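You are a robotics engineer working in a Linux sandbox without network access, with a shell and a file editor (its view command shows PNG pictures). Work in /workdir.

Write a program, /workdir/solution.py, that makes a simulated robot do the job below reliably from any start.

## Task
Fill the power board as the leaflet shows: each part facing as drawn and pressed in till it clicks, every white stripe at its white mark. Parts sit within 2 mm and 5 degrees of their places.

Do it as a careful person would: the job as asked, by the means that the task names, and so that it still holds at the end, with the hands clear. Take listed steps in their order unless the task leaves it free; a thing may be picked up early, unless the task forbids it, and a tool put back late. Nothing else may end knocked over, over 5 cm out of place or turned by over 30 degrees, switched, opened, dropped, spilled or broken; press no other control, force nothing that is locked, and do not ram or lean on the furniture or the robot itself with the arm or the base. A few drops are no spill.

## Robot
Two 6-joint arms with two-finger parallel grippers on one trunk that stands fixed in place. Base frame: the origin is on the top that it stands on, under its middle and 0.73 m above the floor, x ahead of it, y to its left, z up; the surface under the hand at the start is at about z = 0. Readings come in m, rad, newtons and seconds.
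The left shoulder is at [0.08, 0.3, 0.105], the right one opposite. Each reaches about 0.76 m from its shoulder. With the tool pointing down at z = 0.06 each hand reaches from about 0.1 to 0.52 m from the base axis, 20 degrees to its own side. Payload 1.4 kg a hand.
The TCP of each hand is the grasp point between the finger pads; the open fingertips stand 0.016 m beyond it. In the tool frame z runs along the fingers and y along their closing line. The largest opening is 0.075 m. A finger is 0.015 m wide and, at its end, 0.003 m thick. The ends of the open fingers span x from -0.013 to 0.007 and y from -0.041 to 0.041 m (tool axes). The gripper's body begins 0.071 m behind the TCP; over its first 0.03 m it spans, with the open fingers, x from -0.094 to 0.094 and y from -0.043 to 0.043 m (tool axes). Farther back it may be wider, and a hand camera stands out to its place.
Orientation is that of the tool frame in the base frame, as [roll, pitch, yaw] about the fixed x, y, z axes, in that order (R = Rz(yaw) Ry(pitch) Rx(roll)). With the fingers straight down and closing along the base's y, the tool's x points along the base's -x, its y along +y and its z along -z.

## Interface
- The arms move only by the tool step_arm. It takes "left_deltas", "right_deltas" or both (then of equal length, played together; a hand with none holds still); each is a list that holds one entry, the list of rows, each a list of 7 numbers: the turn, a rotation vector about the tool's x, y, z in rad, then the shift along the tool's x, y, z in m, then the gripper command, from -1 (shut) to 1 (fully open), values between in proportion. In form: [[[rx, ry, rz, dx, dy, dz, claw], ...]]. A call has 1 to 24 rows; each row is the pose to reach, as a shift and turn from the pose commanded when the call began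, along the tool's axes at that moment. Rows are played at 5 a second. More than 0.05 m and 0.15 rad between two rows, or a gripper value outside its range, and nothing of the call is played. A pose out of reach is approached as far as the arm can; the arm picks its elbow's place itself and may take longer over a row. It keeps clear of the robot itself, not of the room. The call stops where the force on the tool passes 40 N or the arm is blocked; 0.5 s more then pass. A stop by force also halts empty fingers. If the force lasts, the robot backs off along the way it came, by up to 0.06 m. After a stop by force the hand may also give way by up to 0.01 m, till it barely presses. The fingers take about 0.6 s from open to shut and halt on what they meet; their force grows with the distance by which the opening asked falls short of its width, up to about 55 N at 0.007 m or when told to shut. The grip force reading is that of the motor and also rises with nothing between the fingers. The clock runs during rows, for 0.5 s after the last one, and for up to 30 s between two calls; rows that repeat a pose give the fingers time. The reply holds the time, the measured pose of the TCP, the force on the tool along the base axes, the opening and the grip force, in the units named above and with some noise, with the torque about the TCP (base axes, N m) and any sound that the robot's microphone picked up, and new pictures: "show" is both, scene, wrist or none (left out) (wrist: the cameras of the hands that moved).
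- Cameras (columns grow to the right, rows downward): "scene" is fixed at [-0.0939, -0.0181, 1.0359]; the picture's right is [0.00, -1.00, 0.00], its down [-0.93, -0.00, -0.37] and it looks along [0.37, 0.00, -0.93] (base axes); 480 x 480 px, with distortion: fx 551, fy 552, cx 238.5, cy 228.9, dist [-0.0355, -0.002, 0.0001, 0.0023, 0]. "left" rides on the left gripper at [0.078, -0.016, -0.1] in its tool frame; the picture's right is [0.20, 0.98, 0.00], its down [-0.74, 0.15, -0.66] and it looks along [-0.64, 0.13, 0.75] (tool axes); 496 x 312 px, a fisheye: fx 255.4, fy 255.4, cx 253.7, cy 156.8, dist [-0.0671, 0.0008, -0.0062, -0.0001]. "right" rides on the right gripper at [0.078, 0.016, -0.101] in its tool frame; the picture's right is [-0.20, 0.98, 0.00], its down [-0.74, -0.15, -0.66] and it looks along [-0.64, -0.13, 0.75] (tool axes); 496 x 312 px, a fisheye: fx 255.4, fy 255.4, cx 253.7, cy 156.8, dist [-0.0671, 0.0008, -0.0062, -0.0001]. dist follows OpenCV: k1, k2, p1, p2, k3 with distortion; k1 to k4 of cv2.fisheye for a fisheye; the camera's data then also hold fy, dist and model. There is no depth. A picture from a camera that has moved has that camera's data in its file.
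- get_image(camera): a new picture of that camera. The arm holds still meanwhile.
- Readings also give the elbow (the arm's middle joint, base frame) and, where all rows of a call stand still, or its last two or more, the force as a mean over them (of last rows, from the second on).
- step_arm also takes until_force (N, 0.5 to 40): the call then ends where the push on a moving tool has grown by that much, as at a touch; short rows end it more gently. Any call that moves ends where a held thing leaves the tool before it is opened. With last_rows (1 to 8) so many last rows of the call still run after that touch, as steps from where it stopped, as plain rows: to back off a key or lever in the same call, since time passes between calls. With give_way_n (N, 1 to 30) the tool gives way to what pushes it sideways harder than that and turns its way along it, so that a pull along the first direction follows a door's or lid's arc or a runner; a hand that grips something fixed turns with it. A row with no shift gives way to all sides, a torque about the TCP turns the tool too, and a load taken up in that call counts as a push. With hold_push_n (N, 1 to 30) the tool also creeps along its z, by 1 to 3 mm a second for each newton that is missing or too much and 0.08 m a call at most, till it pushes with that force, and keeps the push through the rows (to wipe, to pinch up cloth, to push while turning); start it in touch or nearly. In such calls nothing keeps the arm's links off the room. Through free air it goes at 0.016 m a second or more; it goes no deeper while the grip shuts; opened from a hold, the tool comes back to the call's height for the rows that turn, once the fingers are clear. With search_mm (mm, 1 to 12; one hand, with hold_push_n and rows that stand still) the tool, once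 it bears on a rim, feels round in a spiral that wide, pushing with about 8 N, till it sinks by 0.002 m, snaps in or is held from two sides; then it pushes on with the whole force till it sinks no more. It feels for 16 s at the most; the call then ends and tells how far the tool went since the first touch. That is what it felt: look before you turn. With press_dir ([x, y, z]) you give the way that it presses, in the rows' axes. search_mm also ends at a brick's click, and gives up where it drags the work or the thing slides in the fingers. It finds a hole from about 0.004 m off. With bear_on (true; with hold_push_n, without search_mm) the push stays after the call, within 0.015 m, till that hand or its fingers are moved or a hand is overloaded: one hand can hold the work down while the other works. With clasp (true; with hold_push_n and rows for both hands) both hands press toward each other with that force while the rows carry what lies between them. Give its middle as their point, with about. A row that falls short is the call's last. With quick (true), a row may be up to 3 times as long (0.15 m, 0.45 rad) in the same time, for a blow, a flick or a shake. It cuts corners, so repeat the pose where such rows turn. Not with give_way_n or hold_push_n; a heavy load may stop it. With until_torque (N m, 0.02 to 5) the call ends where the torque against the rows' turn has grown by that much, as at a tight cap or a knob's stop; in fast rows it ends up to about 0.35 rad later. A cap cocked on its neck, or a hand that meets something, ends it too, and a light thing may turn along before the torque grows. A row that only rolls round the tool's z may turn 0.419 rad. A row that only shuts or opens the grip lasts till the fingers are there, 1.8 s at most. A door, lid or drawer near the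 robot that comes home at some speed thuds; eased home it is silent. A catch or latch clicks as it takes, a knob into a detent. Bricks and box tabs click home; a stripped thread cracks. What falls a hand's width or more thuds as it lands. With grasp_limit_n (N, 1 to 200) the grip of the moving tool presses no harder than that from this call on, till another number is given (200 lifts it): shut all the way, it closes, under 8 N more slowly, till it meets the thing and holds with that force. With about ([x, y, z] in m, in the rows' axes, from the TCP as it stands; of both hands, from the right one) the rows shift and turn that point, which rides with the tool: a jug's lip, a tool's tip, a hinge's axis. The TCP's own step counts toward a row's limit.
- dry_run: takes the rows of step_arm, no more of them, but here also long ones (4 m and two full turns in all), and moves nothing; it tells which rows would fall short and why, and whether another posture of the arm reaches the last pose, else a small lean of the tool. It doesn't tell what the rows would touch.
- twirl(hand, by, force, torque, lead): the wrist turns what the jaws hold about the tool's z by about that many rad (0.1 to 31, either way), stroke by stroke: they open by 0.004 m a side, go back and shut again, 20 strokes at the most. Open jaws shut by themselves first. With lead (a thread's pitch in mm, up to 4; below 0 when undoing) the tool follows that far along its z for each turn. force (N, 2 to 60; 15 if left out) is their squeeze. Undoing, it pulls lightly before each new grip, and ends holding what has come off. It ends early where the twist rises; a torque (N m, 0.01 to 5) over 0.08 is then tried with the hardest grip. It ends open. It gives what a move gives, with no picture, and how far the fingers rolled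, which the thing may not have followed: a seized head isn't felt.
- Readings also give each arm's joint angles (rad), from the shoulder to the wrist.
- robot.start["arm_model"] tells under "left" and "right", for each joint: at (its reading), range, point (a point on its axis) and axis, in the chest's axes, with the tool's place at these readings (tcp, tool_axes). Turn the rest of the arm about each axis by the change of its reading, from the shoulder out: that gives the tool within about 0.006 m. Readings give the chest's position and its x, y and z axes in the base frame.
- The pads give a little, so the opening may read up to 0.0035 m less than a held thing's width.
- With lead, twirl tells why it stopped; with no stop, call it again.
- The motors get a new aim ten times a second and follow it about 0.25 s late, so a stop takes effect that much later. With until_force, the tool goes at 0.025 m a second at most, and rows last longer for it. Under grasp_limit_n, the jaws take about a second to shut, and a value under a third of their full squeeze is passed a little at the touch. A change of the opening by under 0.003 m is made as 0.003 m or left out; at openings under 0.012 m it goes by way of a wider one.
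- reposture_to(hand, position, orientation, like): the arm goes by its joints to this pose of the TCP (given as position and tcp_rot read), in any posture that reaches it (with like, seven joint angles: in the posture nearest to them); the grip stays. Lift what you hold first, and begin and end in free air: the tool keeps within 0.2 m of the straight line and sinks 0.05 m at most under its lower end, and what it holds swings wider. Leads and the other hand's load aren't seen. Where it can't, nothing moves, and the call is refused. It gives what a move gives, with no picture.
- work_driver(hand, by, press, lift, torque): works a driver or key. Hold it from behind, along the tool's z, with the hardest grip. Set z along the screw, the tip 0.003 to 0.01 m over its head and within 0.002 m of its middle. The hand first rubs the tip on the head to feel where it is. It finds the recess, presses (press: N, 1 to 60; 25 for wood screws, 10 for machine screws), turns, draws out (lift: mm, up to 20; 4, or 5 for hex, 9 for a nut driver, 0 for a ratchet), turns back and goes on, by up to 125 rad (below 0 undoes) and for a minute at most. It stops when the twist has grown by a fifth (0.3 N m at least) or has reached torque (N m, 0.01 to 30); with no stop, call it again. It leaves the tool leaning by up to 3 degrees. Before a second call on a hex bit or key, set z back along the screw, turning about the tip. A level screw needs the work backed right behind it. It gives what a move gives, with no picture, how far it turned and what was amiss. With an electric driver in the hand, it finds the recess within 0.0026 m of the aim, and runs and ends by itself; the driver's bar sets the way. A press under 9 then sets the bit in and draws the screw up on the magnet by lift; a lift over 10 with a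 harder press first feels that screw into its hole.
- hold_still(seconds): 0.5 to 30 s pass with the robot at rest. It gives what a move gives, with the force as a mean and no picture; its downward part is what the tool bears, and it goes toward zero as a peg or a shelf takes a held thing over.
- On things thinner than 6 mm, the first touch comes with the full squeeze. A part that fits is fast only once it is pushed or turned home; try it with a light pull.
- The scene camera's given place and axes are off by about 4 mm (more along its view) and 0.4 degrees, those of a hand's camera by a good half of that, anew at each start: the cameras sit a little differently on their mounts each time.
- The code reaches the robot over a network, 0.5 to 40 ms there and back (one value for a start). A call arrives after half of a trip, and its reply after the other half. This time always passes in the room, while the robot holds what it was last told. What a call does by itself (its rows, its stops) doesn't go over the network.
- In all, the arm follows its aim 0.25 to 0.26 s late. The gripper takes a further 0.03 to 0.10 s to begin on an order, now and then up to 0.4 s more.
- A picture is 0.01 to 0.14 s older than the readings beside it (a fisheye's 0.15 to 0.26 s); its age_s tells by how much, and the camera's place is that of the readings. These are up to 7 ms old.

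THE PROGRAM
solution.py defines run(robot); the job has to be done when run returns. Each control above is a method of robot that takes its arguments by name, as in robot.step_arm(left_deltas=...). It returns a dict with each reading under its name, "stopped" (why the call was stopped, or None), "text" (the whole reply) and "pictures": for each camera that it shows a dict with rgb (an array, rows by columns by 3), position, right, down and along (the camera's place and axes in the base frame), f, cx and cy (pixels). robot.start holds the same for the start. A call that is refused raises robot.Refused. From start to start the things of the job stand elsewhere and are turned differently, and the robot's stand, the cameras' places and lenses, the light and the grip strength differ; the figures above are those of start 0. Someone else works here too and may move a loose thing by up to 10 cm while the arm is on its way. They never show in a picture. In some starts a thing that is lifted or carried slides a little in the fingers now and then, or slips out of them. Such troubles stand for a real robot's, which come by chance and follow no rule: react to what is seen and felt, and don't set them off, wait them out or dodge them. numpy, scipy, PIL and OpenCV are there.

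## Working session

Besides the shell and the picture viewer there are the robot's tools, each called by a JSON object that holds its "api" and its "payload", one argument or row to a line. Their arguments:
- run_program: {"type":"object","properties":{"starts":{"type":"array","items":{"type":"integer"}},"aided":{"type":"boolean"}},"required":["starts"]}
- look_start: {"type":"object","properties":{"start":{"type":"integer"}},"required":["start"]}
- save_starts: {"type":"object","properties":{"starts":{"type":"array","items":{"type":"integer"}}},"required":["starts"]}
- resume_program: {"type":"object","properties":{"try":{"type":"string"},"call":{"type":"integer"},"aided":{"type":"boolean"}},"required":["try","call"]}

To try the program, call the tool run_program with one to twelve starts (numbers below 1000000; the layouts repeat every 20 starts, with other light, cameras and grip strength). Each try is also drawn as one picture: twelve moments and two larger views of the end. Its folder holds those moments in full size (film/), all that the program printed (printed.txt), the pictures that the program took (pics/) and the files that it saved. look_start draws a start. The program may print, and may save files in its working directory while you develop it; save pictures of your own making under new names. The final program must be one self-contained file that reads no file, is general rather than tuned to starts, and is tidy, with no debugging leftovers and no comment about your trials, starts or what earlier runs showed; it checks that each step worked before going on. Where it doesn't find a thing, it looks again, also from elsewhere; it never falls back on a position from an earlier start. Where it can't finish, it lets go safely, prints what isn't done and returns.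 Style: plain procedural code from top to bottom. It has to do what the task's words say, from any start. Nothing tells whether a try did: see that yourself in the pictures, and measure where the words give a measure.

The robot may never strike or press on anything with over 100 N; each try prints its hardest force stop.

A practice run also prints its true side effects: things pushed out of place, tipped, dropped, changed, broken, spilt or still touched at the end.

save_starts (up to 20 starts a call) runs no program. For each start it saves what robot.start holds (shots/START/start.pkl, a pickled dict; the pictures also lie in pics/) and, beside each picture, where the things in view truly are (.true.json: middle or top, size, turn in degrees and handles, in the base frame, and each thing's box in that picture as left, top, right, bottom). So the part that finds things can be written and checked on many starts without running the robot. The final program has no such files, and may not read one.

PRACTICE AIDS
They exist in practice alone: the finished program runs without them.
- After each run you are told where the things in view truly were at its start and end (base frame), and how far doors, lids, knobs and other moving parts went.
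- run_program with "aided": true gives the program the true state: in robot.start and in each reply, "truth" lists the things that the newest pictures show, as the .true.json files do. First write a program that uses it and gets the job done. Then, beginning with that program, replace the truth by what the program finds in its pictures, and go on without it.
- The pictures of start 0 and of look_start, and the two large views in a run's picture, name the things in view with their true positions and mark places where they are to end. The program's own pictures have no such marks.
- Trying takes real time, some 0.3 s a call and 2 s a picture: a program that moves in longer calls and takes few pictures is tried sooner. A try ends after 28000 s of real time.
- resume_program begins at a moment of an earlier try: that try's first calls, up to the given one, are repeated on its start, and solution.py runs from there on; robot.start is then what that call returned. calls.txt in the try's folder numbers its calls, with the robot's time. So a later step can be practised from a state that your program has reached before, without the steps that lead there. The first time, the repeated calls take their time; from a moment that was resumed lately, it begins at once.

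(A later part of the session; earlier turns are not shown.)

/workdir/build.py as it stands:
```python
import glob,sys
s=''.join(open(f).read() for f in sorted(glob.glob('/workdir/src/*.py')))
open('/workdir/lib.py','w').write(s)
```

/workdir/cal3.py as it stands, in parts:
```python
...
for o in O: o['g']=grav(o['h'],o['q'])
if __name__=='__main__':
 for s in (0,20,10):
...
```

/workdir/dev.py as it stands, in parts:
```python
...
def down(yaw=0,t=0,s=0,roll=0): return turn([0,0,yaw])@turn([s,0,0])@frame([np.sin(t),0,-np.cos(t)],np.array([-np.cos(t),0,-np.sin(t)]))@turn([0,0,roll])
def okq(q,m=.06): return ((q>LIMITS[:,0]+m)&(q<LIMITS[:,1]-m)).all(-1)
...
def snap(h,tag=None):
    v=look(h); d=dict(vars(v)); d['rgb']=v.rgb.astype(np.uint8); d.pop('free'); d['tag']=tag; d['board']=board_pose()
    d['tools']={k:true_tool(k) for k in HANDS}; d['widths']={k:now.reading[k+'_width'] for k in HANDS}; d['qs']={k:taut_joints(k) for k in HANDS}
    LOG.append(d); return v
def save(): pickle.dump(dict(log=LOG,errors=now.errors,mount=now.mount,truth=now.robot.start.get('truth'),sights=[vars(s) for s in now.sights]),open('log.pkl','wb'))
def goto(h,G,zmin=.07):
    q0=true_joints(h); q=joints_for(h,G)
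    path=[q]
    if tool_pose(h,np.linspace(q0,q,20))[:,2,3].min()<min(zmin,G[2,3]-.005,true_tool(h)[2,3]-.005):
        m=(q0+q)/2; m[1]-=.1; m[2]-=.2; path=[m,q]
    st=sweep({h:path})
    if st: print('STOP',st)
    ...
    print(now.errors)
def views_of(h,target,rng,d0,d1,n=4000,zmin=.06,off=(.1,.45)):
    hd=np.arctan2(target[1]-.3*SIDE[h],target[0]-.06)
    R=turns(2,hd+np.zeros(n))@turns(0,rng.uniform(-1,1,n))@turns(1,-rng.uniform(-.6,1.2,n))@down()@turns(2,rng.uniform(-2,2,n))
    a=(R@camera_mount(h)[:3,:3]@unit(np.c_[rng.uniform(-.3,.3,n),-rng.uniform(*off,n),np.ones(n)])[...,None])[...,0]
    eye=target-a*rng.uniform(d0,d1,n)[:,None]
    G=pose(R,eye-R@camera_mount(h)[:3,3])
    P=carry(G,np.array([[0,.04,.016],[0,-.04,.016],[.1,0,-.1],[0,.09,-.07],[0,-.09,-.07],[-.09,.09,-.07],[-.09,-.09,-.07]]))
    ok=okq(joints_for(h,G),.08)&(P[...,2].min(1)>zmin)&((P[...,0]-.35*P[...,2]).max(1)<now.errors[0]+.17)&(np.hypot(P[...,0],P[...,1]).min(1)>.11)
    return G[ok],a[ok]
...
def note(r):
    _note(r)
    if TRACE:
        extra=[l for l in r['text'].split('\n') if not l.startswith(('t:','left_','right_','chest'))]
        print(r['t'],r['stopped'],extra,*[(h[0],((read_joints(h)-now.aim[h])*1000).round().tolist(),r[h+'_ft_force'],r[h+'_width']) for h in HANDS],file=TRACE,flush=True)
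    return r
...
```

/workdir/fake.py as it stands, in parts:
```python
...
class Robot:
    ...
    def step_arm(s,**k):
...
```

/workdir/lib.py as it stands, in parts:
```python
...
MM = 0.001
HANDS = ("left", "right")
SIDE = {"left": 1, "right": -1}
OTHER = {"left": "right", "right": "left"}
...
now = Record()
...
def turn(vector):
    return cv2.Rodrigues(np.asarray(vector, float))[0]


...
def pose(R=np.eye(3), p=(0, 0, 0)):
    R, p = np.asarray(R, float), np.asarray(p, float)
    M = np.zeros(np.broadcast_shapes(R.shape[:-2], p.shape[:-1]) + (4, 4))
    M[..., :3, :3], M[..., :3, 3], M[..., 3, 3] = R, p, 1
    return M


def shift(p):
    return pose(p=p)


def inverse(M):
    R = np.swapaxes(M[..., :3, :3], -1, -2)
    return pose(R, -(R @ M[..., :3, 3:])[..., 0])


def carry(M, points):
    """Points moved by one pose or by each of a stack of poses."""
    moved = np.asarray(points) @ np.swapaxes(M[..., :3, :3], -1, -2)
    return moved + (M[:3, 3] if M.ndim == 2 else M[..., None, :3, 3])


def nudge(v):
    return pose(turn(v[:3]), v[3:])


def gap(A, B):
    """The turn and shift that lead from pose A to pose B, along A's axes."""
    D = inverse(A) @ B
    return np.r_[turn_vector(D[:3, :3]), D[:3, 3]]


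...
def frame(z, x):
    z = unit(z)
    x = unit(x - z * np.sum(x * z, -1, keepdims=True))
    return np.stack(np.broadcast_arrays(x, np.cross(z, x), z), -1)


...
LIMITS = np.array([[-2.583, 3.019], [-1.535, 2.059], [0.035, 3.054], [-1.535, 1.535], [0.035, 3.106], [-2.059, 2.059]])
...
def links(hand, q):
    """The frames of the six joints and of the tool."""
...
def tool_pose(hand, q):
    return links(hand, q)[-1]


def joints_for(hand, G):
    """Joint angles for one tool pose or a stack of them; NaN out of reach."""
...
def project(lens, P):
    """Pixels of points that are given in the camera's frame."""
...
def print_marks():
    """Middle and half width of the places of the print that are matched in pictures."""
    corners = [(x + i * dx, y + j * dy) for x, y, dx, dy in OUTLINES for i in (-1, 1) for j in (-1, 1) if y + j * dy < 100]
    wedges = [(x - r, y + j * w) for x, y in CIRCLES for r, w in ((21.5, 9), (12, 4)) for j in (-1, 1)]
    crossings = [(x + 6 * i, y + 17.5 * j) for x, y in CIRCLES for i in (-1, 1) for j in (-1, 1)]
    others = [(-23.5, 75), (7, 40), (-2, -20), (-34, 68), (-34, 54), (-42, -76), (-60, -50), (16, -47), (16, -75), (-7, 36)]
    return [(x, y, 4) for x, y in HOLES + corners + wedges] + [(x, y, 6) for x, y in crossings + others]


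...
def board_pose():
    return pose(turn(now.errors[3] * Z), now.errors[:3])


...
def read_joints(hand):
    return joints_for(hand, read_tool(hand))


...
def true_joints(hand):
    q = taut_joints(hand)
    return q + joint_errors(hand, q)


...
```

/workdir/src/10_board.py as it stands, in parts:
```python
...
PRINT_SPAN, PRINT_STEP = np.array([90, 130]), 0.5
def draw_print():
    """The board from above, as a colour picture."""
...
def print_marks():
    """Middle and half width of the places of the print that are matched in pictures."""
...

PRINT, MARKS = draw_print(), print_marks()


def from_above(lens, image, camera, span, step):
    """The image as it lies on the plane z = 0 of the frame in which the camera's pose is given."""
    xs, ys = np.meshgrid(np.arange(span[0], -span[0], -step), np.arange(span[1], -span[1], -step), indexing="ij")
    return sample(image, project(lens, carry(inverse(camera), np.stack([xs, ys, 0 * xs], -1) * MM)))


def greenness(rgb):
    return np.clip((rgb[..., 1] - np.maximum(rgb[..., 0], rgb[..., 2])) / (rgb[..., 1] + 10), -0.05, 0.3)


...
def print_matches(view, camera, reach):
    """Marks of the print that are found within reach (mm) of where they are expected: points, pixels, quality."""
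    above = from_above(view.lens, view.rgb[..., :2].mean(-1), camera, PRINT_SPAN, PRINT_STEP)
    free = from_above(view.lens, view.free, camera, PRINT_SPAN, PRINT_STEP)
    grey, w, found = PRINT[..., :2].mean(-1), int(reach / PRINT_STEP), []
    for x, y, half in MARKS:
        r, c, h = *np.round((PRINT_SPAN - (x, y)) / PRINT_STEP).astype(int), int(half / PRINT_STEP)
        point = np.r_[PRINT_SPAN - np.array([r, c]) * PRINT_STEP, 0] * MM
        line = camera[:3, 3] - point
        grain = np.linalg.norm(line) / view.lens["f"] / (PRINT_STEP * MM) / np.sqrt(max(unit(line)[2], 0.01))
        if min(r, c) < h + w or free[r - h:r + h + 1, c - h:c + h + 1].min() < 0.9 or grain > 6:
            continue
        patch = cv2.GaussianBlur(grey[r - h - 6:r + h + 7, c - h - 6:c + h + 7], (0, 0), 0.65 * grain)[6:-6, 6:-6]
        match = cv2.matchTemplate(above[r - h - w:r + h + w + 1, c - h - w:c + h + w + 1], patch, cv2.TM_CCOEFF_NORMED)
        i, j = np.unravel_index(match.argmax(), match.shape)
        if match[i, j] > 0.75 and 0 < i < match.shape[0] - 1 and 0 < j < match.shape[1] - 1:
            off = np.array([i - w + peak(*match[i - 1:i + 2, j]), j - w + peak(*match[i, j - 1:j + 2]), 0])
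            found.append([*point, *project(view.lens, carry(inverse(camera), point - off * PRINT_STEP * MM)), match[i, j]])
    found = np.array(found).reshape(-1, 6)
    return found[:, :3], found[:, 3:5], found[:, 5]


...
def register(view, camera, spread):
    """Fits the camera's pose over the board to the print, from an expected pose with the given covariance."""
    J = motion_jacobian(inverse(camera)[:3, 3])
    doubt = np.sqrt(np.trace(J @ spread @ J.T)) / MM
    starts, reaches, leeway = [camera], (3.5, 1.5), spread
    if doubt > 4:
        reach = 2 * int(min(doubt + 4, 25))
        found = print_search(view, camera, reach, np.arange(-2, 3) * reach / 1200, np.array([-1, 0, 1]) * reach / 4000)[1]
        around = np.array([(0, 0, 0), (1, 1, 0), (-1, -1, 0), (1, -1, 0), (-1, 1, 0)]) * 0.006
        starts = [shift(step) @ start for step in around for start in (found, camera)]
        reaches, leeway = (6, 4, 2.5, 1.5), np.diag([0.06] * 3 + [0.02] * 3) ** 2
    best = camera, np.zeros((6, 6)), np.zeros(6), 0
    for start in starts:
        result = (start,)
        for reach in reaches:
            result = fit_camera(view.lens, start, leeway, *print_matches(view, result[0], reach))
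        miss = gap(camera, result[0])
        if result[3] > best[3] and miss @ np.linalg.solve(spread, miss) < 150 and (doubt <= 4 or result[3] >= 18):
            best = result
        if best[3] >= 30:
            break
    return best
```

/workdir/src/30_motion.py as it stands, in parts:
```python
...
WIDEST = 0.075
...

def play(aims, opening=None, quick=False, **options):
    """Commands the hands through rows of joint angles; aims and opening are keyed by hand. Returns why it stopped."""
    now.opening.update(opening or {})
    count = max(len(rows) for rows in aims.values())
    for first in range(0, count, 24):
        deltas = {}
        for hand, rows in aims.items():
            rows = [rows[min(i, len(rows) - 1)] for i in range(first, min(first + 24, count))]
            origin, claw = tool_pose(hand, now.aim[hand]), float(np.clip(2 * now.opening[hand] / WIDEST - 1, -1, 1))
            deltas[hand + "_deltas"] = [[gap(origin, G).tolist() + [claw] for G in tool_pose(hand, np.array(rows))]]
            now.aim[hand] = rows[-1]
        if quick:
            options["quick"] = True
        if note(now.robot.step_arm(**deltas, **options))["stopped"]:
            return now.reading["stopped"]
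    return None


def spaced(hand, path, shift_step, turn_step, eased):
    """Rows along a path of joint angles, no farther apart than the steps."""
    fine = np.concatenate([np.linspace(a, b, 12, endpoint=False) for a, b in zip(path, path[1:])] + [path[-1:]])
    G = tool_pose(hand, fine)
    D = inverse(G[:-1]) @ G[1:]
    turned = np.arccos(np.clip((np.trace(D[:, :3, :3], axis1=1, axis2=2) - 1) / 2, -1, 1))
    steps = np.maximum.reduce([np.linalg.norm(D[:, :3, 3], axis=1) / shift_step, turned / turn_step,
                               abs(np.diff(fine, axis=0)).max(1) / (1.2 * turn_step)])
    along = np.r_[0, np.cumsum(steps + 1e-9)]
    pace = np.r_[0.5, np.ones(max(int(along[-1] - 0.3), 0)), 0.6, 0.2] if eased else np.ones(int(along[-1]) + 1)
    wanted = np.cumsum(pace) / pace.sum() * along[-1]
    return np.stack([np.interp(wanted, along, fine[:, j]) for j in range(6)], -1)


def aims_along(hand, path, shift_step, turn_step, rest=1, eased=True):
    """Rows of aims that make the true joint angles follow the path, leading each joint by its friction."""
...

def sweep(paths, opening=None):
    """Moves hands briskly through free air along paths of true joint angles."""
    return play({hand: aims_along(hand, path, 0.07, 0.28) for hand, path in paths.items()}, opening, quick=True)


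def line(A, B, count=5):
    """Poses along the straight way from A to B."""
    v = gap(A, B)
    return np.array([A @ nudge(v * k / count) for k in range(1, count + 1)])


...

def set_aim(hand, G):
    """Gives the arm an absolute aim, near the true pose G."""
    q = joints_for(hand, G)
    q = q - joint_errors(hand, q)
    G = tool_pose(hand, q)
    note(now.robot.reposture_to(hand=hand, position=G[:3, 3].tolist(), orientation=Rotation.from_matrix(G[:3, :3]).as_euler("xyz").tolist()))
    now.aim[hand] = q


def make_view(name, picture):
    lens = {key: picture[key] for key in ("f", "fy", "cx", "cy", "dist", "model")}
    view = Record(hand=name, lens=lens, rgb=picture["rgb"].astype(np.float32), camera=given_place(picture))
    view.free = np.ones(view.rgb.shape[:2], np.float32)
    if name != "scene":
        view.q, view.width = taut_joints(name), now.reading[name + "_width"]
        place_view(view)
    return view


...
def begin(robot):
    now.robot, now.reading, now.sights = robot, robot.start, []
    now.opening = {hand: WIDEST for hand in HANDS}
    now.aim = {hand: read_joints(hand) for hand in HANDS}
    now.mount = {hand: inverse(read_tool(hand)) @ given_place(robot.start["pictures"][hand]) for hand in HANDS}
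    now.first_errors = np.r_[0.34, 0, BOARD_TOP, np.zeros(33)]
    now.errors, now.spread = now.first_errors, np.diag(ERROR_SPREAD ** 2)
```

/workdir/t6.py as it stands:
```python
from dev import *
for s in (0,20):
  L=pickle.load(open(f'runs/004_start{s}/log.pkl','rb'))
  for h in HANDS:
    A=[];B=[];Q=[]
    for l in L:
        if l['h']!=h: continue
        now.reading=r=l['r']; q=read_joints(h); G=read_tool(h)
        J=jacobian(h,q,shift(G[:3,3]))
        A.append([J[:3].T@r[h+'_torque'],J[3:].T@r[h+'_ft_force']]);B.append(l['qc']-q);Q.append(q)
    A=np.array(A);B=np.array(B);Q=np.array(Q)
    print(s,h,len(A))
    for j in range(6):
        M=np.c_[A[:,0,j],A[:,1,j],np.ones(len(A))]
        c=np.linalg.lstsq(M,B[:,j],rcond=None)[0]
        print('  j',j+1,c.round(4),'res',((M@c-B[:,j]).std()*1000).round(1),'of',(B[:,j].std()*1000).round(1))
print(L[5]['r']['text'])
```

```bash
cd /workdir; cat > src/25_room.py <<'E'


# ---------------------------------------------------------------- the robot's shape and what it must keep clear of (mm)

FINGER = [(16, -11, 5, 3), (-10, -26, 8, 10), (-35, -56, 8, 19), (-50, -88, 8, 24)]
ARM_BALLS = [(1, 0, 0, 70, 40), (1, 0, 0, 135, 40), (1, 0, 0, 200, 40), (1, 0, 0, 264, 50), (2, 35, 0, 50, 42), (2, 95, 0, 60, 35),
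             (2, 145, 0, 60, 33), (2, 195, 0, 60, 33), (2, 245, 0, 60, 43), (3, 35, 0, 35, 38), (3, 74, 0, 55, 38), (4, -5, 0, 0, 38)]
BENCH = [(-92, 92, -128, 128, 26), (-6, 26, 384, 416, 80), (-118, -62, 432, 478, 39), (-55, 75, -470, -340, 44),
         (-131, -89, -533, -347, 27), (-12, 102, -622, -508, 26)]
LEAFLETS = [(0, 215, 200), (570, 215, 175), (-570, 215, 175)]


def finger_balls():
    """Balls (x, y, z, radius) that fill a finger; y runs outward from its pad."""
    table, balls = np.array(FINGER[::-1], float), []
    for z in (14.5, 11, 7, 2, -4, -11, -19, -28, -38, -49):
        low, high, thick = (np.interp(z, table[:, 0], table[:, k]) for k in (1, 2, 3))
        count = int((high - low) / max(0.8 * thick, 5)) + 1
        balls += [(x, thick / 2, z, thick / 2) for x in np.linspace(low + thick / 2, high - thick / 2, count)]
    return np.array(balls) * MM


FINGER_BALLS = finger_balls()


def hand_balls(hand, opening):
    """Balls that fill the gripper, in the tool's frame."""
    body = [(x, y, -73, 18) for x in (-76, -55, -34, -13) for y in (-25, 0, 25)] + [(-44, 0, -103, 32), (-44, 0, -133, 32), (-74, 0, -95, 20)]
    camera = [(x, -SIDE[hand] * x / 5, -116, 9) for x in (-5, 10, 25, 40, 55)] + [(81, -16 * SIDE[hand], -108, 19)]
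    finger = FINGER_BALLS + [0, opening / 2, 0, 0]
    return np.concatenate([finger, finger * [1, -1, 1, 1], np.array(body + camera) * MM])


def move_balls(M, balls):
    middles = carry(M, balls[:, :3])
    return np.concatenate([middles, np.broadcast_to(balls[:, 3:], middles.shape[:-1] + (1,))], -1)


def arm_balls(hand, q):
    frames, balls = links(hand, q), np.array(ARM_BALLS)
    return np.concatenate([move_balls(frames[k], balls[balls[:, 0] == k, 1:] * MM) for k in (1, 2, 3, 4)], -2)


def block(M, low, high):
    """A box between two corners in the frame M: the pose that leads into its own frame, and its half size."""
    low, high = np.array(low) * MM, np.array(high) * MM
    return inverse(M @ shift((low + high) / 2)), (high - low) / 2


def fixed_blocks():
    """The table, the robot's feet and mast, and the fittings round the board."""
    level, base = board_pose() @ shift(-now.errors[2] * Z), np.eye(4)
    blocks = [block(base, (-2000, -2000, -500), (2000, 2000, 0)), block(base, (-45, -45, 0), (45, 45, 25)),
              block(base, (-25, -25, 0), (25, 25, 900))]
    blocks += [block(shift([0.06, y, 0]), *box) for y in (-0.3, 0.3)
               for box in (((-40, -100, 0), (40, 100, 22)), ((-45, -45, 0), (55, 45, 140)))]
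    blocks += [block(level, (x0, y0, 0), (x1, y1, top)) for x0, x1, y0, y1, top in BENCH]
    return blocks + [block(level @ pose(turn(0.55 * Y), [foot * MM, y * MM, 0]), (0, -half, 0), (200, half, 320)) for y, half, foot in LEAFLETS]


def block_distances(balls, blocks):
    """How far each ball (last axis but one) is from the nearest block."""
    flat = balls.reshape(-1, 4).astype(np.float32)
    low, high = flat[:, :3].min(0), flat[:, :3].max(0)
    nearest = np.full(len(flat), 0.1, np.float32)
    for into, half in blocks:
        if (abs(carry(into, (low + high) / 2)) - half - abs(into[:3, :3]) @ (high - low) / 2).max() < 0.1:
            out = abs(np.float32(into[:3, :3]) @ flat[:, :3].T + np.float32(into[:3, 3:])) - np.float32(half[:, None])
            nearest = np.minimum(nearest, np.sqrt((np.maximum(out, 0) ** 2).sum(0)) + np.minimum(out.max(0), 0))
    return (nearest - flat[:, 3]).reshape(balls.shape[:-1])


def ball_distance(a, b):
    """The least distance between two sets of balls, or between those of two stacks."""
    a, b = a.astype(np.float32), b.astype(np.float32)
    squares = (a[..., :3] ** 2).sum(-1)[..., None] + (b[..., :3] ** 2).sum(-1)[..., None, :] - 2 * a[..., :3] @ np.swapaxes(b[..., :3], -1, -2)
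    return (np.sqrt(np.maximum(squares, 0)) - a[..., 3:] - b[..., None, :, 3]).min((-1, -2))


def rough_balls(hand, opening, load=()):
    """Fewer and larger balls round the gripper and its load."""
    finger = np.array([(-3, 2, 9, 9), (-7, 4, -6, 16), (-8, 8, -28, 18), (-35, 8, -30, 18), (-10, 12, -48, 18), (-42, 12, -50, 18),
                       (-72, 12, -52, 18)]) * MM + [0, opening / 2, 0, 0]
    return np.concatenate([finger, finger * [1, -1, 1, 1], hand_balls(hand, opening)[2 * len(FINGER_BALLS):], np.reshape(load, (-1, 4))])


def body_balls(hand, q, opening=None):
    tool = rough_balls(hand, now.opening[hand] if opening is None else opening, load_balls(hand))
    return np.concatenate([arm_balls(hand, q), move_balls(tool_pose(hand, q), tool)], -2)


def clearance(hand, q, blocks, other=None, opening=None):
    """The room round the arm at each set of joint angles. The robot's own parts count as 1 cm larger."""
    balls = body_balls(hand, q, opening)
    room = np.minimum(block_distances(balls[..., 2:, :], blocks).min(-1), ball_distance(balls[..., :3, :], balls[..., 11:, :]) - 0.01)
    return room if other is None else np.minimum(room, ball_distance(balls, other) - 0.01)


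def within_limits(q, margin=0.05):
    return ((q > LIMITS[:, 0] + margin) & (q < LIMITS[:, 1] - margin)).all(-1)


def way_is_free(hand, path, blocks, other, ends):
    """Whether the arm keeps 2 cm clear along the path, or nearly as much as its ends have, near them."""
    fine = np.concatenate([np.linspace(a, b, int(abs(b - a).max() / 0.07) + 2) for a, b in zip(path, path[1:])])
    needed = np.minimum.reduce([np.minimum(room - 0.003 + 0.05 * abs(fine - q).max(1), 0.02) for q, room in ends])
    return all((clearance(hand, fine[k::4], blocks, other) > needed[k::4]).all() for k in (2, 0, 1, 3) if len(fine) > k)


def find_way(hand, goal, blocks):
    """A path of joint angles to the goal, straight or by way of one or two other postures; None where there is none."""
    start, other = true_joints(hand), body_balls(OTHER[hand], true_joints(OTHER[hand]))
    ends = [(q, clearance(hand, q, blocks, other)) for q in (start, goal)]
    if way_is_free(hand, [start, goal], blocks, other, ends):
        return [goal]
    count = 500
    scatter = now.chance.normal(size=(count, 1, 6)) * now.chance.uniform(0.05, 0.6, (count, 1, 1)) * [0.7, 1, 1, 1, 0.7, 0.7]
    shares = np.sort(now.chance.uniform(-0.3, 1.3, (count, 2, 1)).clip(0, 1), 1)
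    vias = start + shares * (goal - start) + scatter
    vias = vias[within_limits(vias).all(1)]
    vias = vias[(clearance(hand, vias, blocks, other) > 0.02).all(1)]
    lengths = [sum(np.linalg.norm(b - a) for a, b in zip([start, *via], [*via, goal])) for via in vias]
    return next(([*via, goal] for via in vias[np.argsort(lengths)] if way_is_free(hand, [start, *via, goal], blocks, other, ends)), None)
E
python - <<'E'
import re
s=open('/workdir/src/30_motion.py').read()
a=s.index('def play('); b=s.index('def spaced(')
s=s[:a]+'''def play(aims, opening=None, **options):
    """Commands the hands through rows of joint angles; aims and opening are keyed by hand. Returns why it stopped."""
    now.opening.update(opening or {})
    count, first = max(len(rows) for rows in aims.values()), 0
    aims = {hand: np.array([rows[min(i, len(rows) - 1)] for i in range(count)]) for hand, rows in aims.items()}
    while first < count:
        deltas, last = {}, min(first + 24, count)
        for hand, rows in aims.items():
            origin, claw = tool_pose(hand, now.aim[hand]), float(np.clip(2 * now.opening[hand] / WIDEST - 1, -1, 1))
            deltas[hand] = [gap(origin, G).tolist() + [claw] for G in tool_pose(hand, rows[first:last])]
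            last = min([last] + [first + i for i, row in enumerate(deltas[hand]) if np.linalg.norm(row[:3]) > 2.5])
        reply = note(now.robot.step_arm(**{hand + "_deltas": [rows[:last - first]] for hand, rows in deltas.items()}, **options))
        trouble = reply["stopped"] or ("out of reach" if "out of reach" in reply["text"] else None)
        for hand, rows in aims.items():
            now.aim[hand] = read_joints(hand) if trouble else rows[last - 1]
            now.sure[hand] &= not trouble and "hold_push_n" not in options
        if trouble:
            return trouble
        first = last
    return None


'''+s[b:]
a=s.index('def sweep('); b=s.index('def line(')
s=s[:a]+'''def travel(hand, goal, rest=3):
    """Moves the arm briskly through free air to these true joint angles. Tells whether it got there."""
    for attempt in range(3):
        if not now.sure[hand]:
            set_aim(hand)
        path = find_way(hand, goal, all_blocks())
        if path is not None and not play({hand: aims_along(hand, path, 0.07 / (1 + attempt), 0.28 / (1 + attempt), rest)}, quick=True):
            return True
    return False


'''+s[b:]
a=s.index('def set_aim('); b=s.index('def make_view(')
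s=s[:a]+'''def set_aim(hand):
    """Gives the arm an absolute aim where it stands, so that what it is commanded is known again."""
    q = np.clip(read_joints(hand), LIMITS[:, 0] + 0.02, LIMITS[:, 1] - 0.02)
    G = tool_pose(hand, q)
    try:
        note(now.robot.reposture_to(hand=hand, position=G[:3, 3].tolist(), orientation=Rotation.from_matrix(G[:3, :3]).as_euler("xyz").tolist()))
        now.aim[hand], now.sure[hand] = q, True
    except now.robot.Refused:
        pass


'''+s[b:]
s=s.replace('''    now.opening = {hand: WIDEST for hand in HANDS}
''','''    now.opening, now.sure, now.held = dict.fromkeys(HANDS, WIDEST), dict.fromkeys(HANDS, False), dict.fromkeys(HANDS)
    now.chance, now.things = np.random.default_rng(0), []
''')
open('/workdir/src/30_motion.py','w').write(s)
open('/workdir/src/28_tmp.py','w').write('''

def load_balls(hand):
    return []


def all_blocks():
    return fixed_blocks() + now.extra
''')
s=open('/workdir/dev.py').read()
a=s.index('def goto('); b=s.index('def views_of(')
s=s[:a]+'''def goto(h,G):
    ok=travel(h,joints_for(h,G))
    if not ok: print('NO WAY',h,G[:3,3])
    return ok
def park(h): return goto(h,pose(down(SIDE[h]*.3,.3),[.30,.42*SIDE[h],.17]))
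def start(robot,n=5):
    begin(robot)
    tr={x['name']:x for x in robot.start['truth']}
    c=np.array(tr['gas nozzle']['centre'])-[.01,.4,0] if 'gas nozzle' in tr else np.array(tr['fan housing']['centre'])-[.01,-.405,0]
    now.first_errors[:2]=c[:2]
    now.extra=[block(np.eye(4),(50,-700,0),(600,700,50))]
    rng=np.random.default_rng(1)
    for h in HANDS: park(h)
    for h in HANDS:
        s=SIDE[h];Gs=[]
        for roll in np.linspace(-1.3,1.3,n):
          for _ in range(3000):
            hd=np.arctan2(c[1]-.3*s,c[0]-.06)
            R=down(hd,rng.uniform(-.1,.6),rng.uniform(-.5,.5),roll+rng.uniform(-.3,.3))
            a=R@[-.4,0,.91]
            if a[2]>-.7: continue
            G=pose(R,np.r_[c[:2],.02]-a*rng.uniform(.2,.28)-R@[.078,0,-.1])
            if okq(joints_for(h,G),.1) and free(h,G)>.02: Gs.append(G); break
        for G in Gs:
            goto(h,G); v=snap(h,'cal'); print(h[0],v.marks,end=' ')
        park(h)
    print((now.errors*1000).round().astype(int).tolist())
def free(h,G): return clearance(h,joints_for(h,G),all_blocks(),body_balls(OTHER[h],true_joints(OTHER[h])))
'''+s[b:]
a=s.index("    P=carry(G,np.array([[0,.04"); b=s.index('TRACE=')
s=s[:a]+'''    ok=okq(joints_for(h,G),.08); G,a=G[ok],a[ok]
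    if len(G)==0: return G,a
    ok=free(h,G)>room
    return G[ok],a[ok]
'''+s[b:]
s=s.replace('zmin=.06,off','room=.012,off')
open('/workdir/dev.py','w').write(s)
E
cat fake.py; cat solution.py; python build.py
```

```text
from lib import *
class Robot:
    def __init__(s,st): s.start=st; s.r=dict(st); s.mx=[]; s.G={h:pose(Rotation.from_euler('xyz',st[h+'_tcp_rot']).as_matrix(),st[h+'_position']) for h in HANDS}
    def step_arm(s,**k):
        for h in HANDS:
            if h+'_deltas' in k:
                rows=np.array(k[h+'_deltas'][0]); Ms=[np.eye(4)]+[nudge(r[:6]) for r in rows]
                d=np.array([gap(a,b) for a,b in zip(Ms,Ms[1:])]); n=np.c_[np.linalg.norm(d[:,:3],axis=1),np.linalg.norm(d[:,3:],axis=1)]
                s.mx.append([*n[0],*n.max(0),np.linalg.norm(np.diff(rows[:,:3],axis=0),axis=1).max() if len(rows)>1 else 0,len(rows)])
                s.G[h]=s.G[h]@Ms[-1]; s.r[h+'_position']=s.G[h][:3,3]; s.r[h+'_tcp_rot']=Rotation.from_matrix(s.G[h][:3,:3]).as_euler('xyz')
        return dict(s.r)
import sys
sys.path.insert(0,'/workdir')
from dev import *
def run(robot):
    begin(robot); h='left'
    set_aim(h,pose(down(0,.3),[.36,.32,.15]))
    rng=np.random.default_rng(0)
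    for c in ([.45,.05,0],[.16,.27,0],[.13,.05,0],[.3,.3,0]):
        G,a=views_of(h,np.array(c),rng,.17,.22,4000,.06)
        for g in G[:6]:
            q0=now.aim[h]
            goto(h,g); print('from',q0,'to',now.aim[h],'turn',np.linalg.norm(gap(tool_pose(h,q0),g)[:3]).round(2),file=TRACE)
            if abs(read_joints(h)-now.aim[h]).max()>.05:
                note(robot.hold_still(seconds=1)); set_aim(h,true_tool(h))
```

```bash
cd /workdir; cat > fake.py <<'E'
from lib import *
import pickle,json,glob
class Robot:
    class Refused(Exception): pass
    def __init__(s,n):
        st=pickle.load(open(f'/workdir/shots/{n}/start.pkl','rb')); st['truth']=json.load(open(glob.glob(f'/workdir/shots/{n}/pics/*scene*.true.json')[0]))['things']
        s.start=st; s.r=dict(st); s.r['stopped']=None; s.r['text']='';s.r['t']=0.
        s.G={h:pose(Rotation.from_euler('xyz',st[h+'_tcp_rot']).as_matrix(),st[h+'_position']) for h in HANDS}
    def put(s,h,G):
        s.G[h]=G; s.r[h+'_position']=G[:3,3]; s.r[h+'_tcp_rot']=Rotation.from_matrix(G[:3,:3]).as_euler('xyz')
    def step_arm(s,**k):
        for h in HANDS:
            if h+'_deltas' in k:
                rows=np.array(k[h+'_deltas'][0]); Ms=[np.eye(4)]+[nudge(r[:6]) for r in rows]
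                d=np.array([gap(a,b) for a,b in zip(Ms,Ms[1:])]); n=np.c_[np.linalg.norm(d[:,:3],axis=1),np.linalg.norm(d[:,3:],axis=1)]
                f=3 if k.get('quick') else 1
                if not (n.max(0)<[.15*f,.05*f]).all(): raise s.Refused(str(n))
                s.put(h,s.G[h]@Ms[-1]); s.r[h+'_width']=(rows[-1][6]+1)*.0375
        s.r['t']+=len(rows)*.2+.5
        return dict(s.r)
    def reposture_to(s,hand,position,orientation):
        s.put(hand,pose(Rotation.from_euler('xyz',orientation).as_matrix(),position)); s.r['t']+=1; return dict(s.r)
    def hold_still(s,seconds): return dict(s.r)
    def get_image(s,camera):
        p=dict(s.start['pictures'][camera]); p['rgb']=p['rgb']*0+100
        return dict(pictures={camera:p},truth=s.start['truth'])
if __name__=='__main__':
    import sys,solution,os,time
    os.chdir('/tmp'); r=Robot(int(sys.argv[1])); t=time.time(); solution.run(r); print('sim',r.r['t'],'cpu',time.time()-t)
E
cat > solution.py <<'E'
import sys
sys.path.insert(0,'/workdir')
from dev import *
def run(robot):
    start(robot)
    rng=np.random.default_rng(0)
    T=robot.start['truth']
    now.extra=[block(pose(turn(np.radians(t['yaw'])*Z)),*[0*X]*2) for t in []]
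    for t in T:
        r=max(t['size'])*500 if 'pad' not in t['name'] else 0
        if r and r<40: now.extra.append(block(shift([*t['centre'][:2],0]),(-r,-r,0),(r,r,t['foot_top_z'][1]*1000)))
    now.extra.append(block(shift(now.errors[:3]*[1,1,0]),(-120,-290,0),(120,290,24)))
    seen={}
    for h in HANDS:
        for i,t in enumerate(T[:12]):
            c=np.array(t['centre'])
            if (c[1]>0)!=(h=='left') or max(t['size'])>.06: continue
            G,a=views_of(h,c,rng,.115,.17,3000,off=(.15,.45))
            if len(G)<4: continue
            pick=[int(np.argmin(a[:,2]))]
            for k in range(3): pick.append(int(np.argmax((1-a@a[pick].T).min(1))))
            for k in pick:
                if goto(h,G[k]): snap(h,(i,t['name']))
            save()
        if h=='left':
            for y in (.1,-.1):
                G,a=views_of(h,np.array([now.errors[0]+.24,now.errors[1]+y,.05]),rng,.25,.35,3000)
                if len(G) and goto(h,G[np.argmax(a[:,0])]): snap(h,'leaflet')
            for p in ([-7,-67],[-46,-14]):
                G,a=views_of(h,carry(board_pose(),np.r_[p,0]*MM),rng,.13,.18,3000)
                if len(G)>3:
                    for k in (np.argmin(a[:,2]),np.argmax(a[:,0]),np.argmin(a[:,1])):
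                        if goto(h,G[k]): snap(h,'board')
        park(h)
    save()
E
python fake.py 0 2>&1 | tail -20
```

```text
l 0 l 0 l 0 l 0 l 0 r 0 r 0 r 0 r 0 r 0 [350, 0, 20, 0, 0, 0, 0, 0, 0, 0, 0, 0, 0, 0, 0, 0, 0, 0, 0, 0, 0, 0, 0, 0, 0, 0, 0, 0, 0, 0, 0, 0, 0, 0, 0, 0]
sim 227.59999999999997 cpu 148.29289078712463
```

```bash
cd /workdir; python -m cProfile -s cumtime fake.py 0 2>&1 | grep -E "lib.py|dev.py|sim|matchT|remap" | head -24
```

```text
sim 227.59999999999997 cpu 172.65218830108643
       66    0.003    0.000  165.265    2.504 dev.py:7(snap)
       66    0.001    0.000  165.085    2.501 lib.py:700(look)
       66    0.002    0.000  165.073    2.501 lib.py:690(make_view)
       66    0.003    0.000  165.013    2.500 lib.py:458(place_view)
       66    0.450    0.007  164.908    2.499 lib.py:351(register)
     2640    6.661    0.003  142.559    0.054 lib.py:309(print_matches)
     6270    3.322    0.001   89.187    0.014 lib.py:286(from_above)
   125070   43.263    0.000   49.705    0.000 lib.py:153(project)
        1    0.001    0.001   33.372   33.372 dev.py:17(start)
    72099   19.521    0.000   19.781    0.000 lib.py:58(carry)
     2640    1.254    0.000   17.968    0.007 lib.py:336(fit_camera)
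    78242   17.629    0.000   17.629    0.000 {matchTemplate}
     6270    1.062    0.000    8.838    0.001 lib.py:198(sample)
     1119    0.041    0.000    5.772    0.005 lib.py:559(clearance)
     6270    5.599    0.001    5.599    0.001 {remap}
    23826    0.389    0.000    5.277    0.000 lib.py:190(motion_jacobian)
       72    0.001    0.000    5.050    0.070 dev.py:12(goto)
       72    0.003    0.000    5.037    0.070 lib.py:657(travel)
       74    0.049    0.001    4.490    0.061 lib.py:577(find_way)
       66    0.057    0.001    3.855    0.058 lib.py:296(print_search)
    23760    0.607    0.000    3.707    0.000 lib.py:184(pixel_jacobian)
   211442    0.916    0.000    2.974    0.000 lib.py:74(unit)
    28947    0.222    0.000    2.932    0.000 lib.py:68(gap)
```

```bash
cd /workdir; python - <<'E'
s=open('src/10_board.py').read()
a=s.index('def from_above('); b=s.index('def greenness(')
s=s[:a]+'''def from_above(lens, image, camera, span, step):
    """The image as it lies on the plane z = 0 of the frame in which the camera's pose is given."""
    rows, columns = np.round(2 * np.array(span) / step).astype(int)
    xs, ys = np.meshgrid(*[top - step * (4 * np.arange(-1, n // 4 + 2) + 1.5) for top, n in zip(span, (rows, columns))], indexing="ij")
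    pixels = project(lens, carry(inverse(camera), np.stack([xs, ys, 0 * xs], -1).reshape(-1, 3) * MM)).reshape(xs.shape + (2,))
    return cv2.remap(image, cv2.resize(pixels.astype(np.float32), None, fx=4, fy=4)[4:rows + 4, 4:columns + 4], None, cv2.INTER_LINEAR)


'''+s[b:]
s=s.replace('''    above = from_above(view.lens, view.rgb[..., :2].mean(-1), camera, PRINT_SPAN, PRINT_STEP)
    free = from_above(view.lens, view.free, camera, PRINT_SPAN, PRINT_STEP)
    grey, w, found = PRINT[..., :2].mean(-1), int(reach / PRINT_STEP), []
''','''    above = from_above(view.lens, view.grey, camera, PRINT_SPAN, PRINT_STEP)
    free = from_above(view.lens, view.free, camera, PRINT_SPAN, PRINT_STEP)
    w, found = int(reach / PRINT_STEP), []
''').replace("cv2.GaussianBlur(grey[r","cv2.GaussianBlur(PRINT_GREY[r").replace('''PRINT, MARKS = draw_print(), print_marks()
''','''PRINT, MARKS = draw_print(), print_marks()
PRINT_GREY = PRINT[..., :2].mean(-1)
''')
s=s.replace('''    starts, reaches, leeway = [camera], (3.5, 1.5), spread
    if doubt > 4:
''','''    best, starts, reaches, leeway = (camera, np.zeros((6, 6)), np.zeros(6), 0), [camera], (3.5, 1.5), spread
    if (from_above(view.lens, greenness(view.rgb), camera, PRINT_SPAN, 4) > 0.12).mean() < (0.15 if doubt > 4 else 0.02):
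        return best
    if doubt > 4:
''').replace('''    best = camera, np.zeros((6, 6)), np.zeros(6), 0
''','')
open('src/10_board.py','w').write(s)
s=open('src/30_motion.py').read()
s=s.replace('''    view.free = np.ones(view.rgb.shape[:2], np.float32)
''','''    view.grey, view.free = view.rgb[..., :2].mean(-1), np.ones(view.rgb.shape[:2], np.float32)
''')
open('src/30_motion.py','w').write(s)
s=open('dev.py').read()
s=s.replace("d.pop('free');","d.pop('free'); d.pop('grey');")
open('dev.py','w').write(s)
E
python build.py; python fake.py 0 | tail -1
```

```text
sim 227.59999999999997 cpu 5.261100769042969
```

{"api": "run_program", "payload": {
  "starts": [0,5,8,19],
  "aided": true
}}

```text
start 0: the program ran to its end; ended at 225 s after 146 calls; force stops 0; side effects: none; picture: runs/009_start0/film.png
truly, at the start (base frame, m): striped capacitor middle [0.519, 0.27, 0.018], turned 100.0 degrees; striped capacitor middle [0.243, 0.341, 0.018], turned -178.0 degrees; striped capacitor middle [0.388, 0.305, 0.018], turned 48.0 degrees; board relay middle [0.465, 0.085, 0.008], turned -165.0 degrees; board relay middle [0.235, 0.142, 0.008], turned -107.0 degrees; ring choke middle [0.47, -0.06, 0.008], turned -154.0 degrees; finned rectifier middle [0.359, -0.29, 0.016], turned 151.0 degrees; board transformer middle [0.496, -0.326, 0.022], turned 3.0 degrees; terminal block middle [0.163, -0.032, 0.008], turned 64.0 degrees; cartridge fuse middle [0.206, -0.041, 0.005], turned 95.0 degrees; cartridge fuse middle [0.135, -0.192, 0.005], turned 118.0 degrees; control card middle [0.166, -0.116, 0.006], turned -45.0 degrees; gas nozzle middle [0.36, 0.4, 0.039], turned -90.0 degrees; pink parts pad middle [0.363, 0.187, 0.006], turned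 -94.0 degrees; grey parts pad middle [0.35, -0.205, 0.011], turned -90.0 degrees; fan housing middle [0.36, -0.405, 0.021], turned -90.0 degrees
truly, at the end (base frame, m): striped capacitor middle [0.519, 0.27, 0.018], turned 100.0 degrees; striped capacitor middle [0.243, 0.341, 0.018], turned -178.0 degrees; striped capacitor middle [0.455, 0.356, 0.018], turned 126.0 degrees; board relay middle [0.465, 0.085, 0.008], turned -165.0 degrees; board relay middle [0.235, 0.142, 0.008], turned -107.0 degrees; ring choke middle [0.47, -0.06, 0.008], turned -154.0 degrees; finned rectifier middle [0.359, -0.29, 0.016], turned 151.0 degrees; board transformer middle [0.496, -0.326, 0.022], turned 3.0 degrees; terminal block middle [0.163, -0.032, 0.008], turned 64.0 degrees; cartridge fuse middle [0.206, -0.041, 0.005], turned 95.0 degrees; cartridge fuse middle [0.135, -0.192, 0.005], turned 118.0 degrees; control card middle [0.166, -0.116, 0.006], turned -45.0 degrees; gas nozzle middle [0.36, 0.4, 0.039], turned -90.0 degrees; push rivet middle [0.24, -0.417, 0.014], turned -90.0 degrees; fan housing middle [0.36, -0.405, 0.021], turned -90.0 degrees; push rivet middle [0.24, -0.462, 0.014], turned -90.0 degrees
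l 62 l 69 l 62 l 62 l 66 r 60 r 51 r 51 r 64 r 54 [344, 3, 19, 15, -22, 12, 6, 53, -1, -24, -2, 4, 3, 1, 1, 1, 0, -1, 2, 6, 2, -4, 25, -5, -14, 10, -8, -1, 0, 0, 0, 3, 1, -1, -1, 0]

start 5: the program ran to its end; ended at 244 s after 167 calls; force stops 0; side effects: none; picture: runs/009_start5/film.png
truly, at the start (base frame, m): striped capacitor middle [0.2, 0.14, 0.018], turned -99.0 degrees; striped capacitor middle [0.503, 0.092, 0.018], turned 127.0 degrees; striped capacitor middle [0.348, 0.305, 0.018], turned 139.0 degrees; board relay middle [0.509, 0.267, 0.008], turned -119.0 degrees; board relay middle [0.471, 0.019, 0.008], turned -179.0 degrees; ring choke middle [0.258, 0.147, 0.028], turned -118.0 degrees; finned rectifier middle [0.16, -0.22, 0.013], turned -138.0 degrees; board transformer middle [0.462, -0.305, 0.022], turned -134.0 degrees; terminal block middle [0.209, 0.0, 0.008], turned -141.0 degrees; cartridge fuse middle [0.255, 0.023, 0.005], turned 88.0 degrees; cartridge fuse middle [0.382, -0.302, 0.005], turned -40.0 degrees; control card middle [0.183, -0.091, 0.006], turned 166.0 degrees; gas nozzle middle [0.36, 0.4, 0.039], turned -90.0 degrees; pink parts pad middle [0.346, 0.207, 0.006], turned -93.0 degrees; grey parts pad middle [0.35, -0.205, 0.011], turned -90.0 degrees; fan housing middle [0.36, -0.405, 0.021], turned -90.0 degrees
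truly, at the end (base frame, m): striped capacitor middle [0.2, 0.14, 0.018], turned -99.0 degrees; striped capacitor middle [0.503, 0.092, 0.018], turned 127.0 degrees; striped capacitor middle [0.348, 0.305, 0.018], turned 139.0 degrees; board relay middle [0.509, 0.267, 0.008], turned -119.0 degrees; board relay middle [0.471, 0.019, 0.008], turned -179.0 degrees; ring choke middle [0.247, 0.156, 0.028], turned -122.0 degrees; finned rectifier middle [0.16, -0.22, 0.013], turned -138.0 degrees; board transformer middle [0.462, -0.305, 0.022], turned -134.0 degrees; terminal block middle [0.209, 0.0, 0.008], turned -141.0 degrees; cartridge fuse middle [0.255, 0.023, 0.005], turned 88.0 degrees; cartridge fuse middle [0.382, -0.302, 0.005], turned -40.0 degrees; control card middle [0.183, -0.091, 0.006], turned 166.0 degrees; copper contact tip middle [0.26, 0.455, 0.021], turned -90.0 degrees; push rivet middle [0.24, -0.417, 0.014], turned -90.0 degrees; gas nozzle middle [0.36, 0.4, 0.039], turned -90.0 degrees; fan housing middle [0.36, -0.405, 0.021], turned -90.0 degrees
l 59 l 61 l 0 l 55 l 59 r 67 r 58 r 60 r 62 r 71 [367, -5, 19, -18, 9, 19, -20, -57, 0, -19, 3, 2, 5, -3, -2, -2, 1, -1, 1, 4, -43, 7, -1, -22, -5, 72, -1, 0, -2, 4, 0, -2, 1, 1, 1, -2]
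NO WAY right [ 0.1605 -0.1992  0.0691]
NO WAY right [ 0.1868 -0.0832  0.0441]
NO WAY right [ 0.1769 -0.0664  0.0404]

start 8: the program ran to its end; ended at 236 s after 149 calls; force stops 0; side effects: none; picture: runs/009_start8/film.png
truly, at the start (base frame, m): striped capacitor middle [0.169, 0.128, 0.018], turned 75.0 degrees; striped capacitor middle [0.349, 0.337, 0.018], turned 96.0 degrees; striped capacitor middle [0.278, 0.324, 0.018], turned -166.0 degrees; board relay middle [0.5, 0.195, 0.008], turned 116.0 degrees; board relay middle [0.194, -0.021, 0.008], turned -109.0 degrees; ring choke middle [0.478, 0.259, 0.008], turned 47.0 degrees; finned rectifier middle [0.18, -0.12, 0.013], turned 81.0 degrees; board transformer middle [0.465, 0.018, 0.022], turned -111.0 degrees; terminal block middle [0.134, -0.23, 0.008], turned -174.0 degrees; cartridge fuse middle [0.246, -0.053, 0.005], turned 11.0 degrees; cartridge fuse middle [0.506, -0.301, 0.005], turned 178.0 degrees; control card middle [0.237, 0.1, 0.006], turned 167.0 degrees; gas nozzle middle [0.36, 0.4, 0.039], turned -90.0 degrees; pink parts pad middle [0.35, 0.205, 0.006], turned -90.0 degrees; grey parts pad middle [0.35, -0.205, 0.011], turned -90.0 degrees; fan housing middle [0.36, -0.405, 0.021], turned -90.0 degrees
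truly, at the end (base frame, m): striped capacitor middle [0.169, 0.129, 0.018], turned 159.0 degrees; striped capacitor middle [0.349, 0.337, 0.018], turned 96.0 degrees; striped capacitor middle [0.278, 0.324, 0.018], turned -166.0 degrees; board relay middle [0.5, 0.195, 0.008], turned 116.0 degrees; board relay middle [0.194, -0.021, 0.008], turned -109.0 degrees; ring choke middle [0.478, 0.259, 0.008], turned 47.0 degrees; finned rectifier middle [0.18, -0.12, 0.013], turned 81.0 degrees; board transformer middle [0.465, 0.018, 0.022], turned -111.0 degrees; terminal block middle [0.134, -0.23, 0.008], turned -174.0 degrees; cartridge fuse middle [0.246, -0.053, 0.005], turned 11.0 degrees; cartridge fuse middle [0.506, -0.301, 0.005], turned 178.0 degrees; control card middle [0.237, 0.1, 0.006], turned 167.0 degrees; gas nozzle middle [0.36, 0.4, 0.039], turned -90.0 degrees; fan housing middle [0.36, -0.405, 0.021], turned -90.0 degrees; push rivet middle [0.24, -0.417, 0.014], turned -90.0 degrees; copper contact tip middle [0.26, 0.455, 0.021], turned -90.0 degrees
l 63 l 67 l 36 l 54 l 56 r 69 r 58 r 62 r 71 r 65 [347, 0, 17, 4, 7, 10, 2, 17, 18, -62, 0, 4, 5, 0, -2, 6, 1, 0, 1, 3, 11, 12, -2, 21, 47, -11, -1, 0, -1, 0, -2, 1, 0, 2, 2, -2]
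NO WAY left [0.2998 0.3478 0.0539]

start 19: the program ran to its end; ended at 248 s after 160 calls; force stops 1, the hardest at 40 N; side effects: none; picture: runs/009_start19/film.png
truly, at the start (base frame, m): striped capacitor middle [0.464, 0.052, 0.018], turned 54.0 degrees; striped capacitor middle [0.492, 0.379, 0.018], turned -34.0 degrees; striped capacitor middle [0.185, 0.277, 0.018], turned -24.0 degrees; board relay middle [0.199, 0.156, 0.008], turned -127.0 degrees; board relay middle [0.476, 0.198, 0.008], turned 11.0 degrees; ring choke middle [0.411, 0.383, 0.013], turned 12.0 degrees; finned rectifier middle [0.137, -0.109, 0.013], turned 3.0 degrees; board transformer middle [0.171, -0.012, 0.022], turned 10.0 degrees; terminal block middle [0.501, -0.069, 0.008], turned -72.0 degrees; cartridge fuse middle [0.254, -0.021, 0.005], turned 133.0 degrees; cartridge fuse middle [0.151, 0.165, 0.005], turned 103.0 degrees; control card middle [0.313, -0.128, 0.018], turned -91.0 degrees; fan housing middle [0.36, -0.305, 0.021], turned -90.0 degrees; pink parts pad middle [0.35, 0.305, 0.006], turned -90.0 degrees; push rivet middle [0.24, -0.272, 0.014], turned -90.0 degrees; push rivet middle [0.24, -0.317, 0.014], turned -90.0 degrees
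truly, at the end (base frame, m): striped capacitor middle [0.464, 0.052, 0.018], turned 54.0 degrees; striped capacitor middle [0.484, 0.368, 0.017], turned -125.0 degrees; striped capacitor middle [0.115, 0.341, 0.017], turned 9.0 degrees; board relay middle [0.199, 0.156, 0.008], turned -127.0 degrees; board relay middle [0.476, 0.198, 0.008], turned 11.0 degrees; ring choke middle [0.411, 0.383, 0.013], turned 12.0 degrees; finned rectifier middle [0.137, -0.108, 0.013], turned 3.0 degrees; board transformer middle [0.171, -0.012, 0.022], turned 10.0 degrees; terminal block middle [0.501, -0.069, 0.008], turned -72.0 degrees; cartridge fuse middle [0.254, -0.021, 0.005], turned 133.0 degrees; cartridge fuse middle [0.151, 0.165, 0.005], turned 103.0 degrees; control card middle [0.313, -0.128, 0.018], turned -91.0 degrees; push rivet middle [0.24, -0.407, 0.014], turned -90.0 degrees; gas nozzle middle [0.36, 0.5, 0.039], turned -90.0 degrees; push rivet middle [0.24, -0.362, 0.014], turned -90.0 degrees; shaft cap middle [0.27, -0.49, 0.006], turned -90.0 degrees
l 61 l 70 l 69 l 58 l 65 r 68 r 58 r 60 r 68 r 72 [362, 102, 17, 10, -31, 1, 14, -42, -37, -13, -2, 1, 2, -1, 2, -1, 0, -2, -1, -5, 10, 29, -33, -17, 38, -25, -5, -2, -2, 0, -1, 2, 1, 0, 1, -2]
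```

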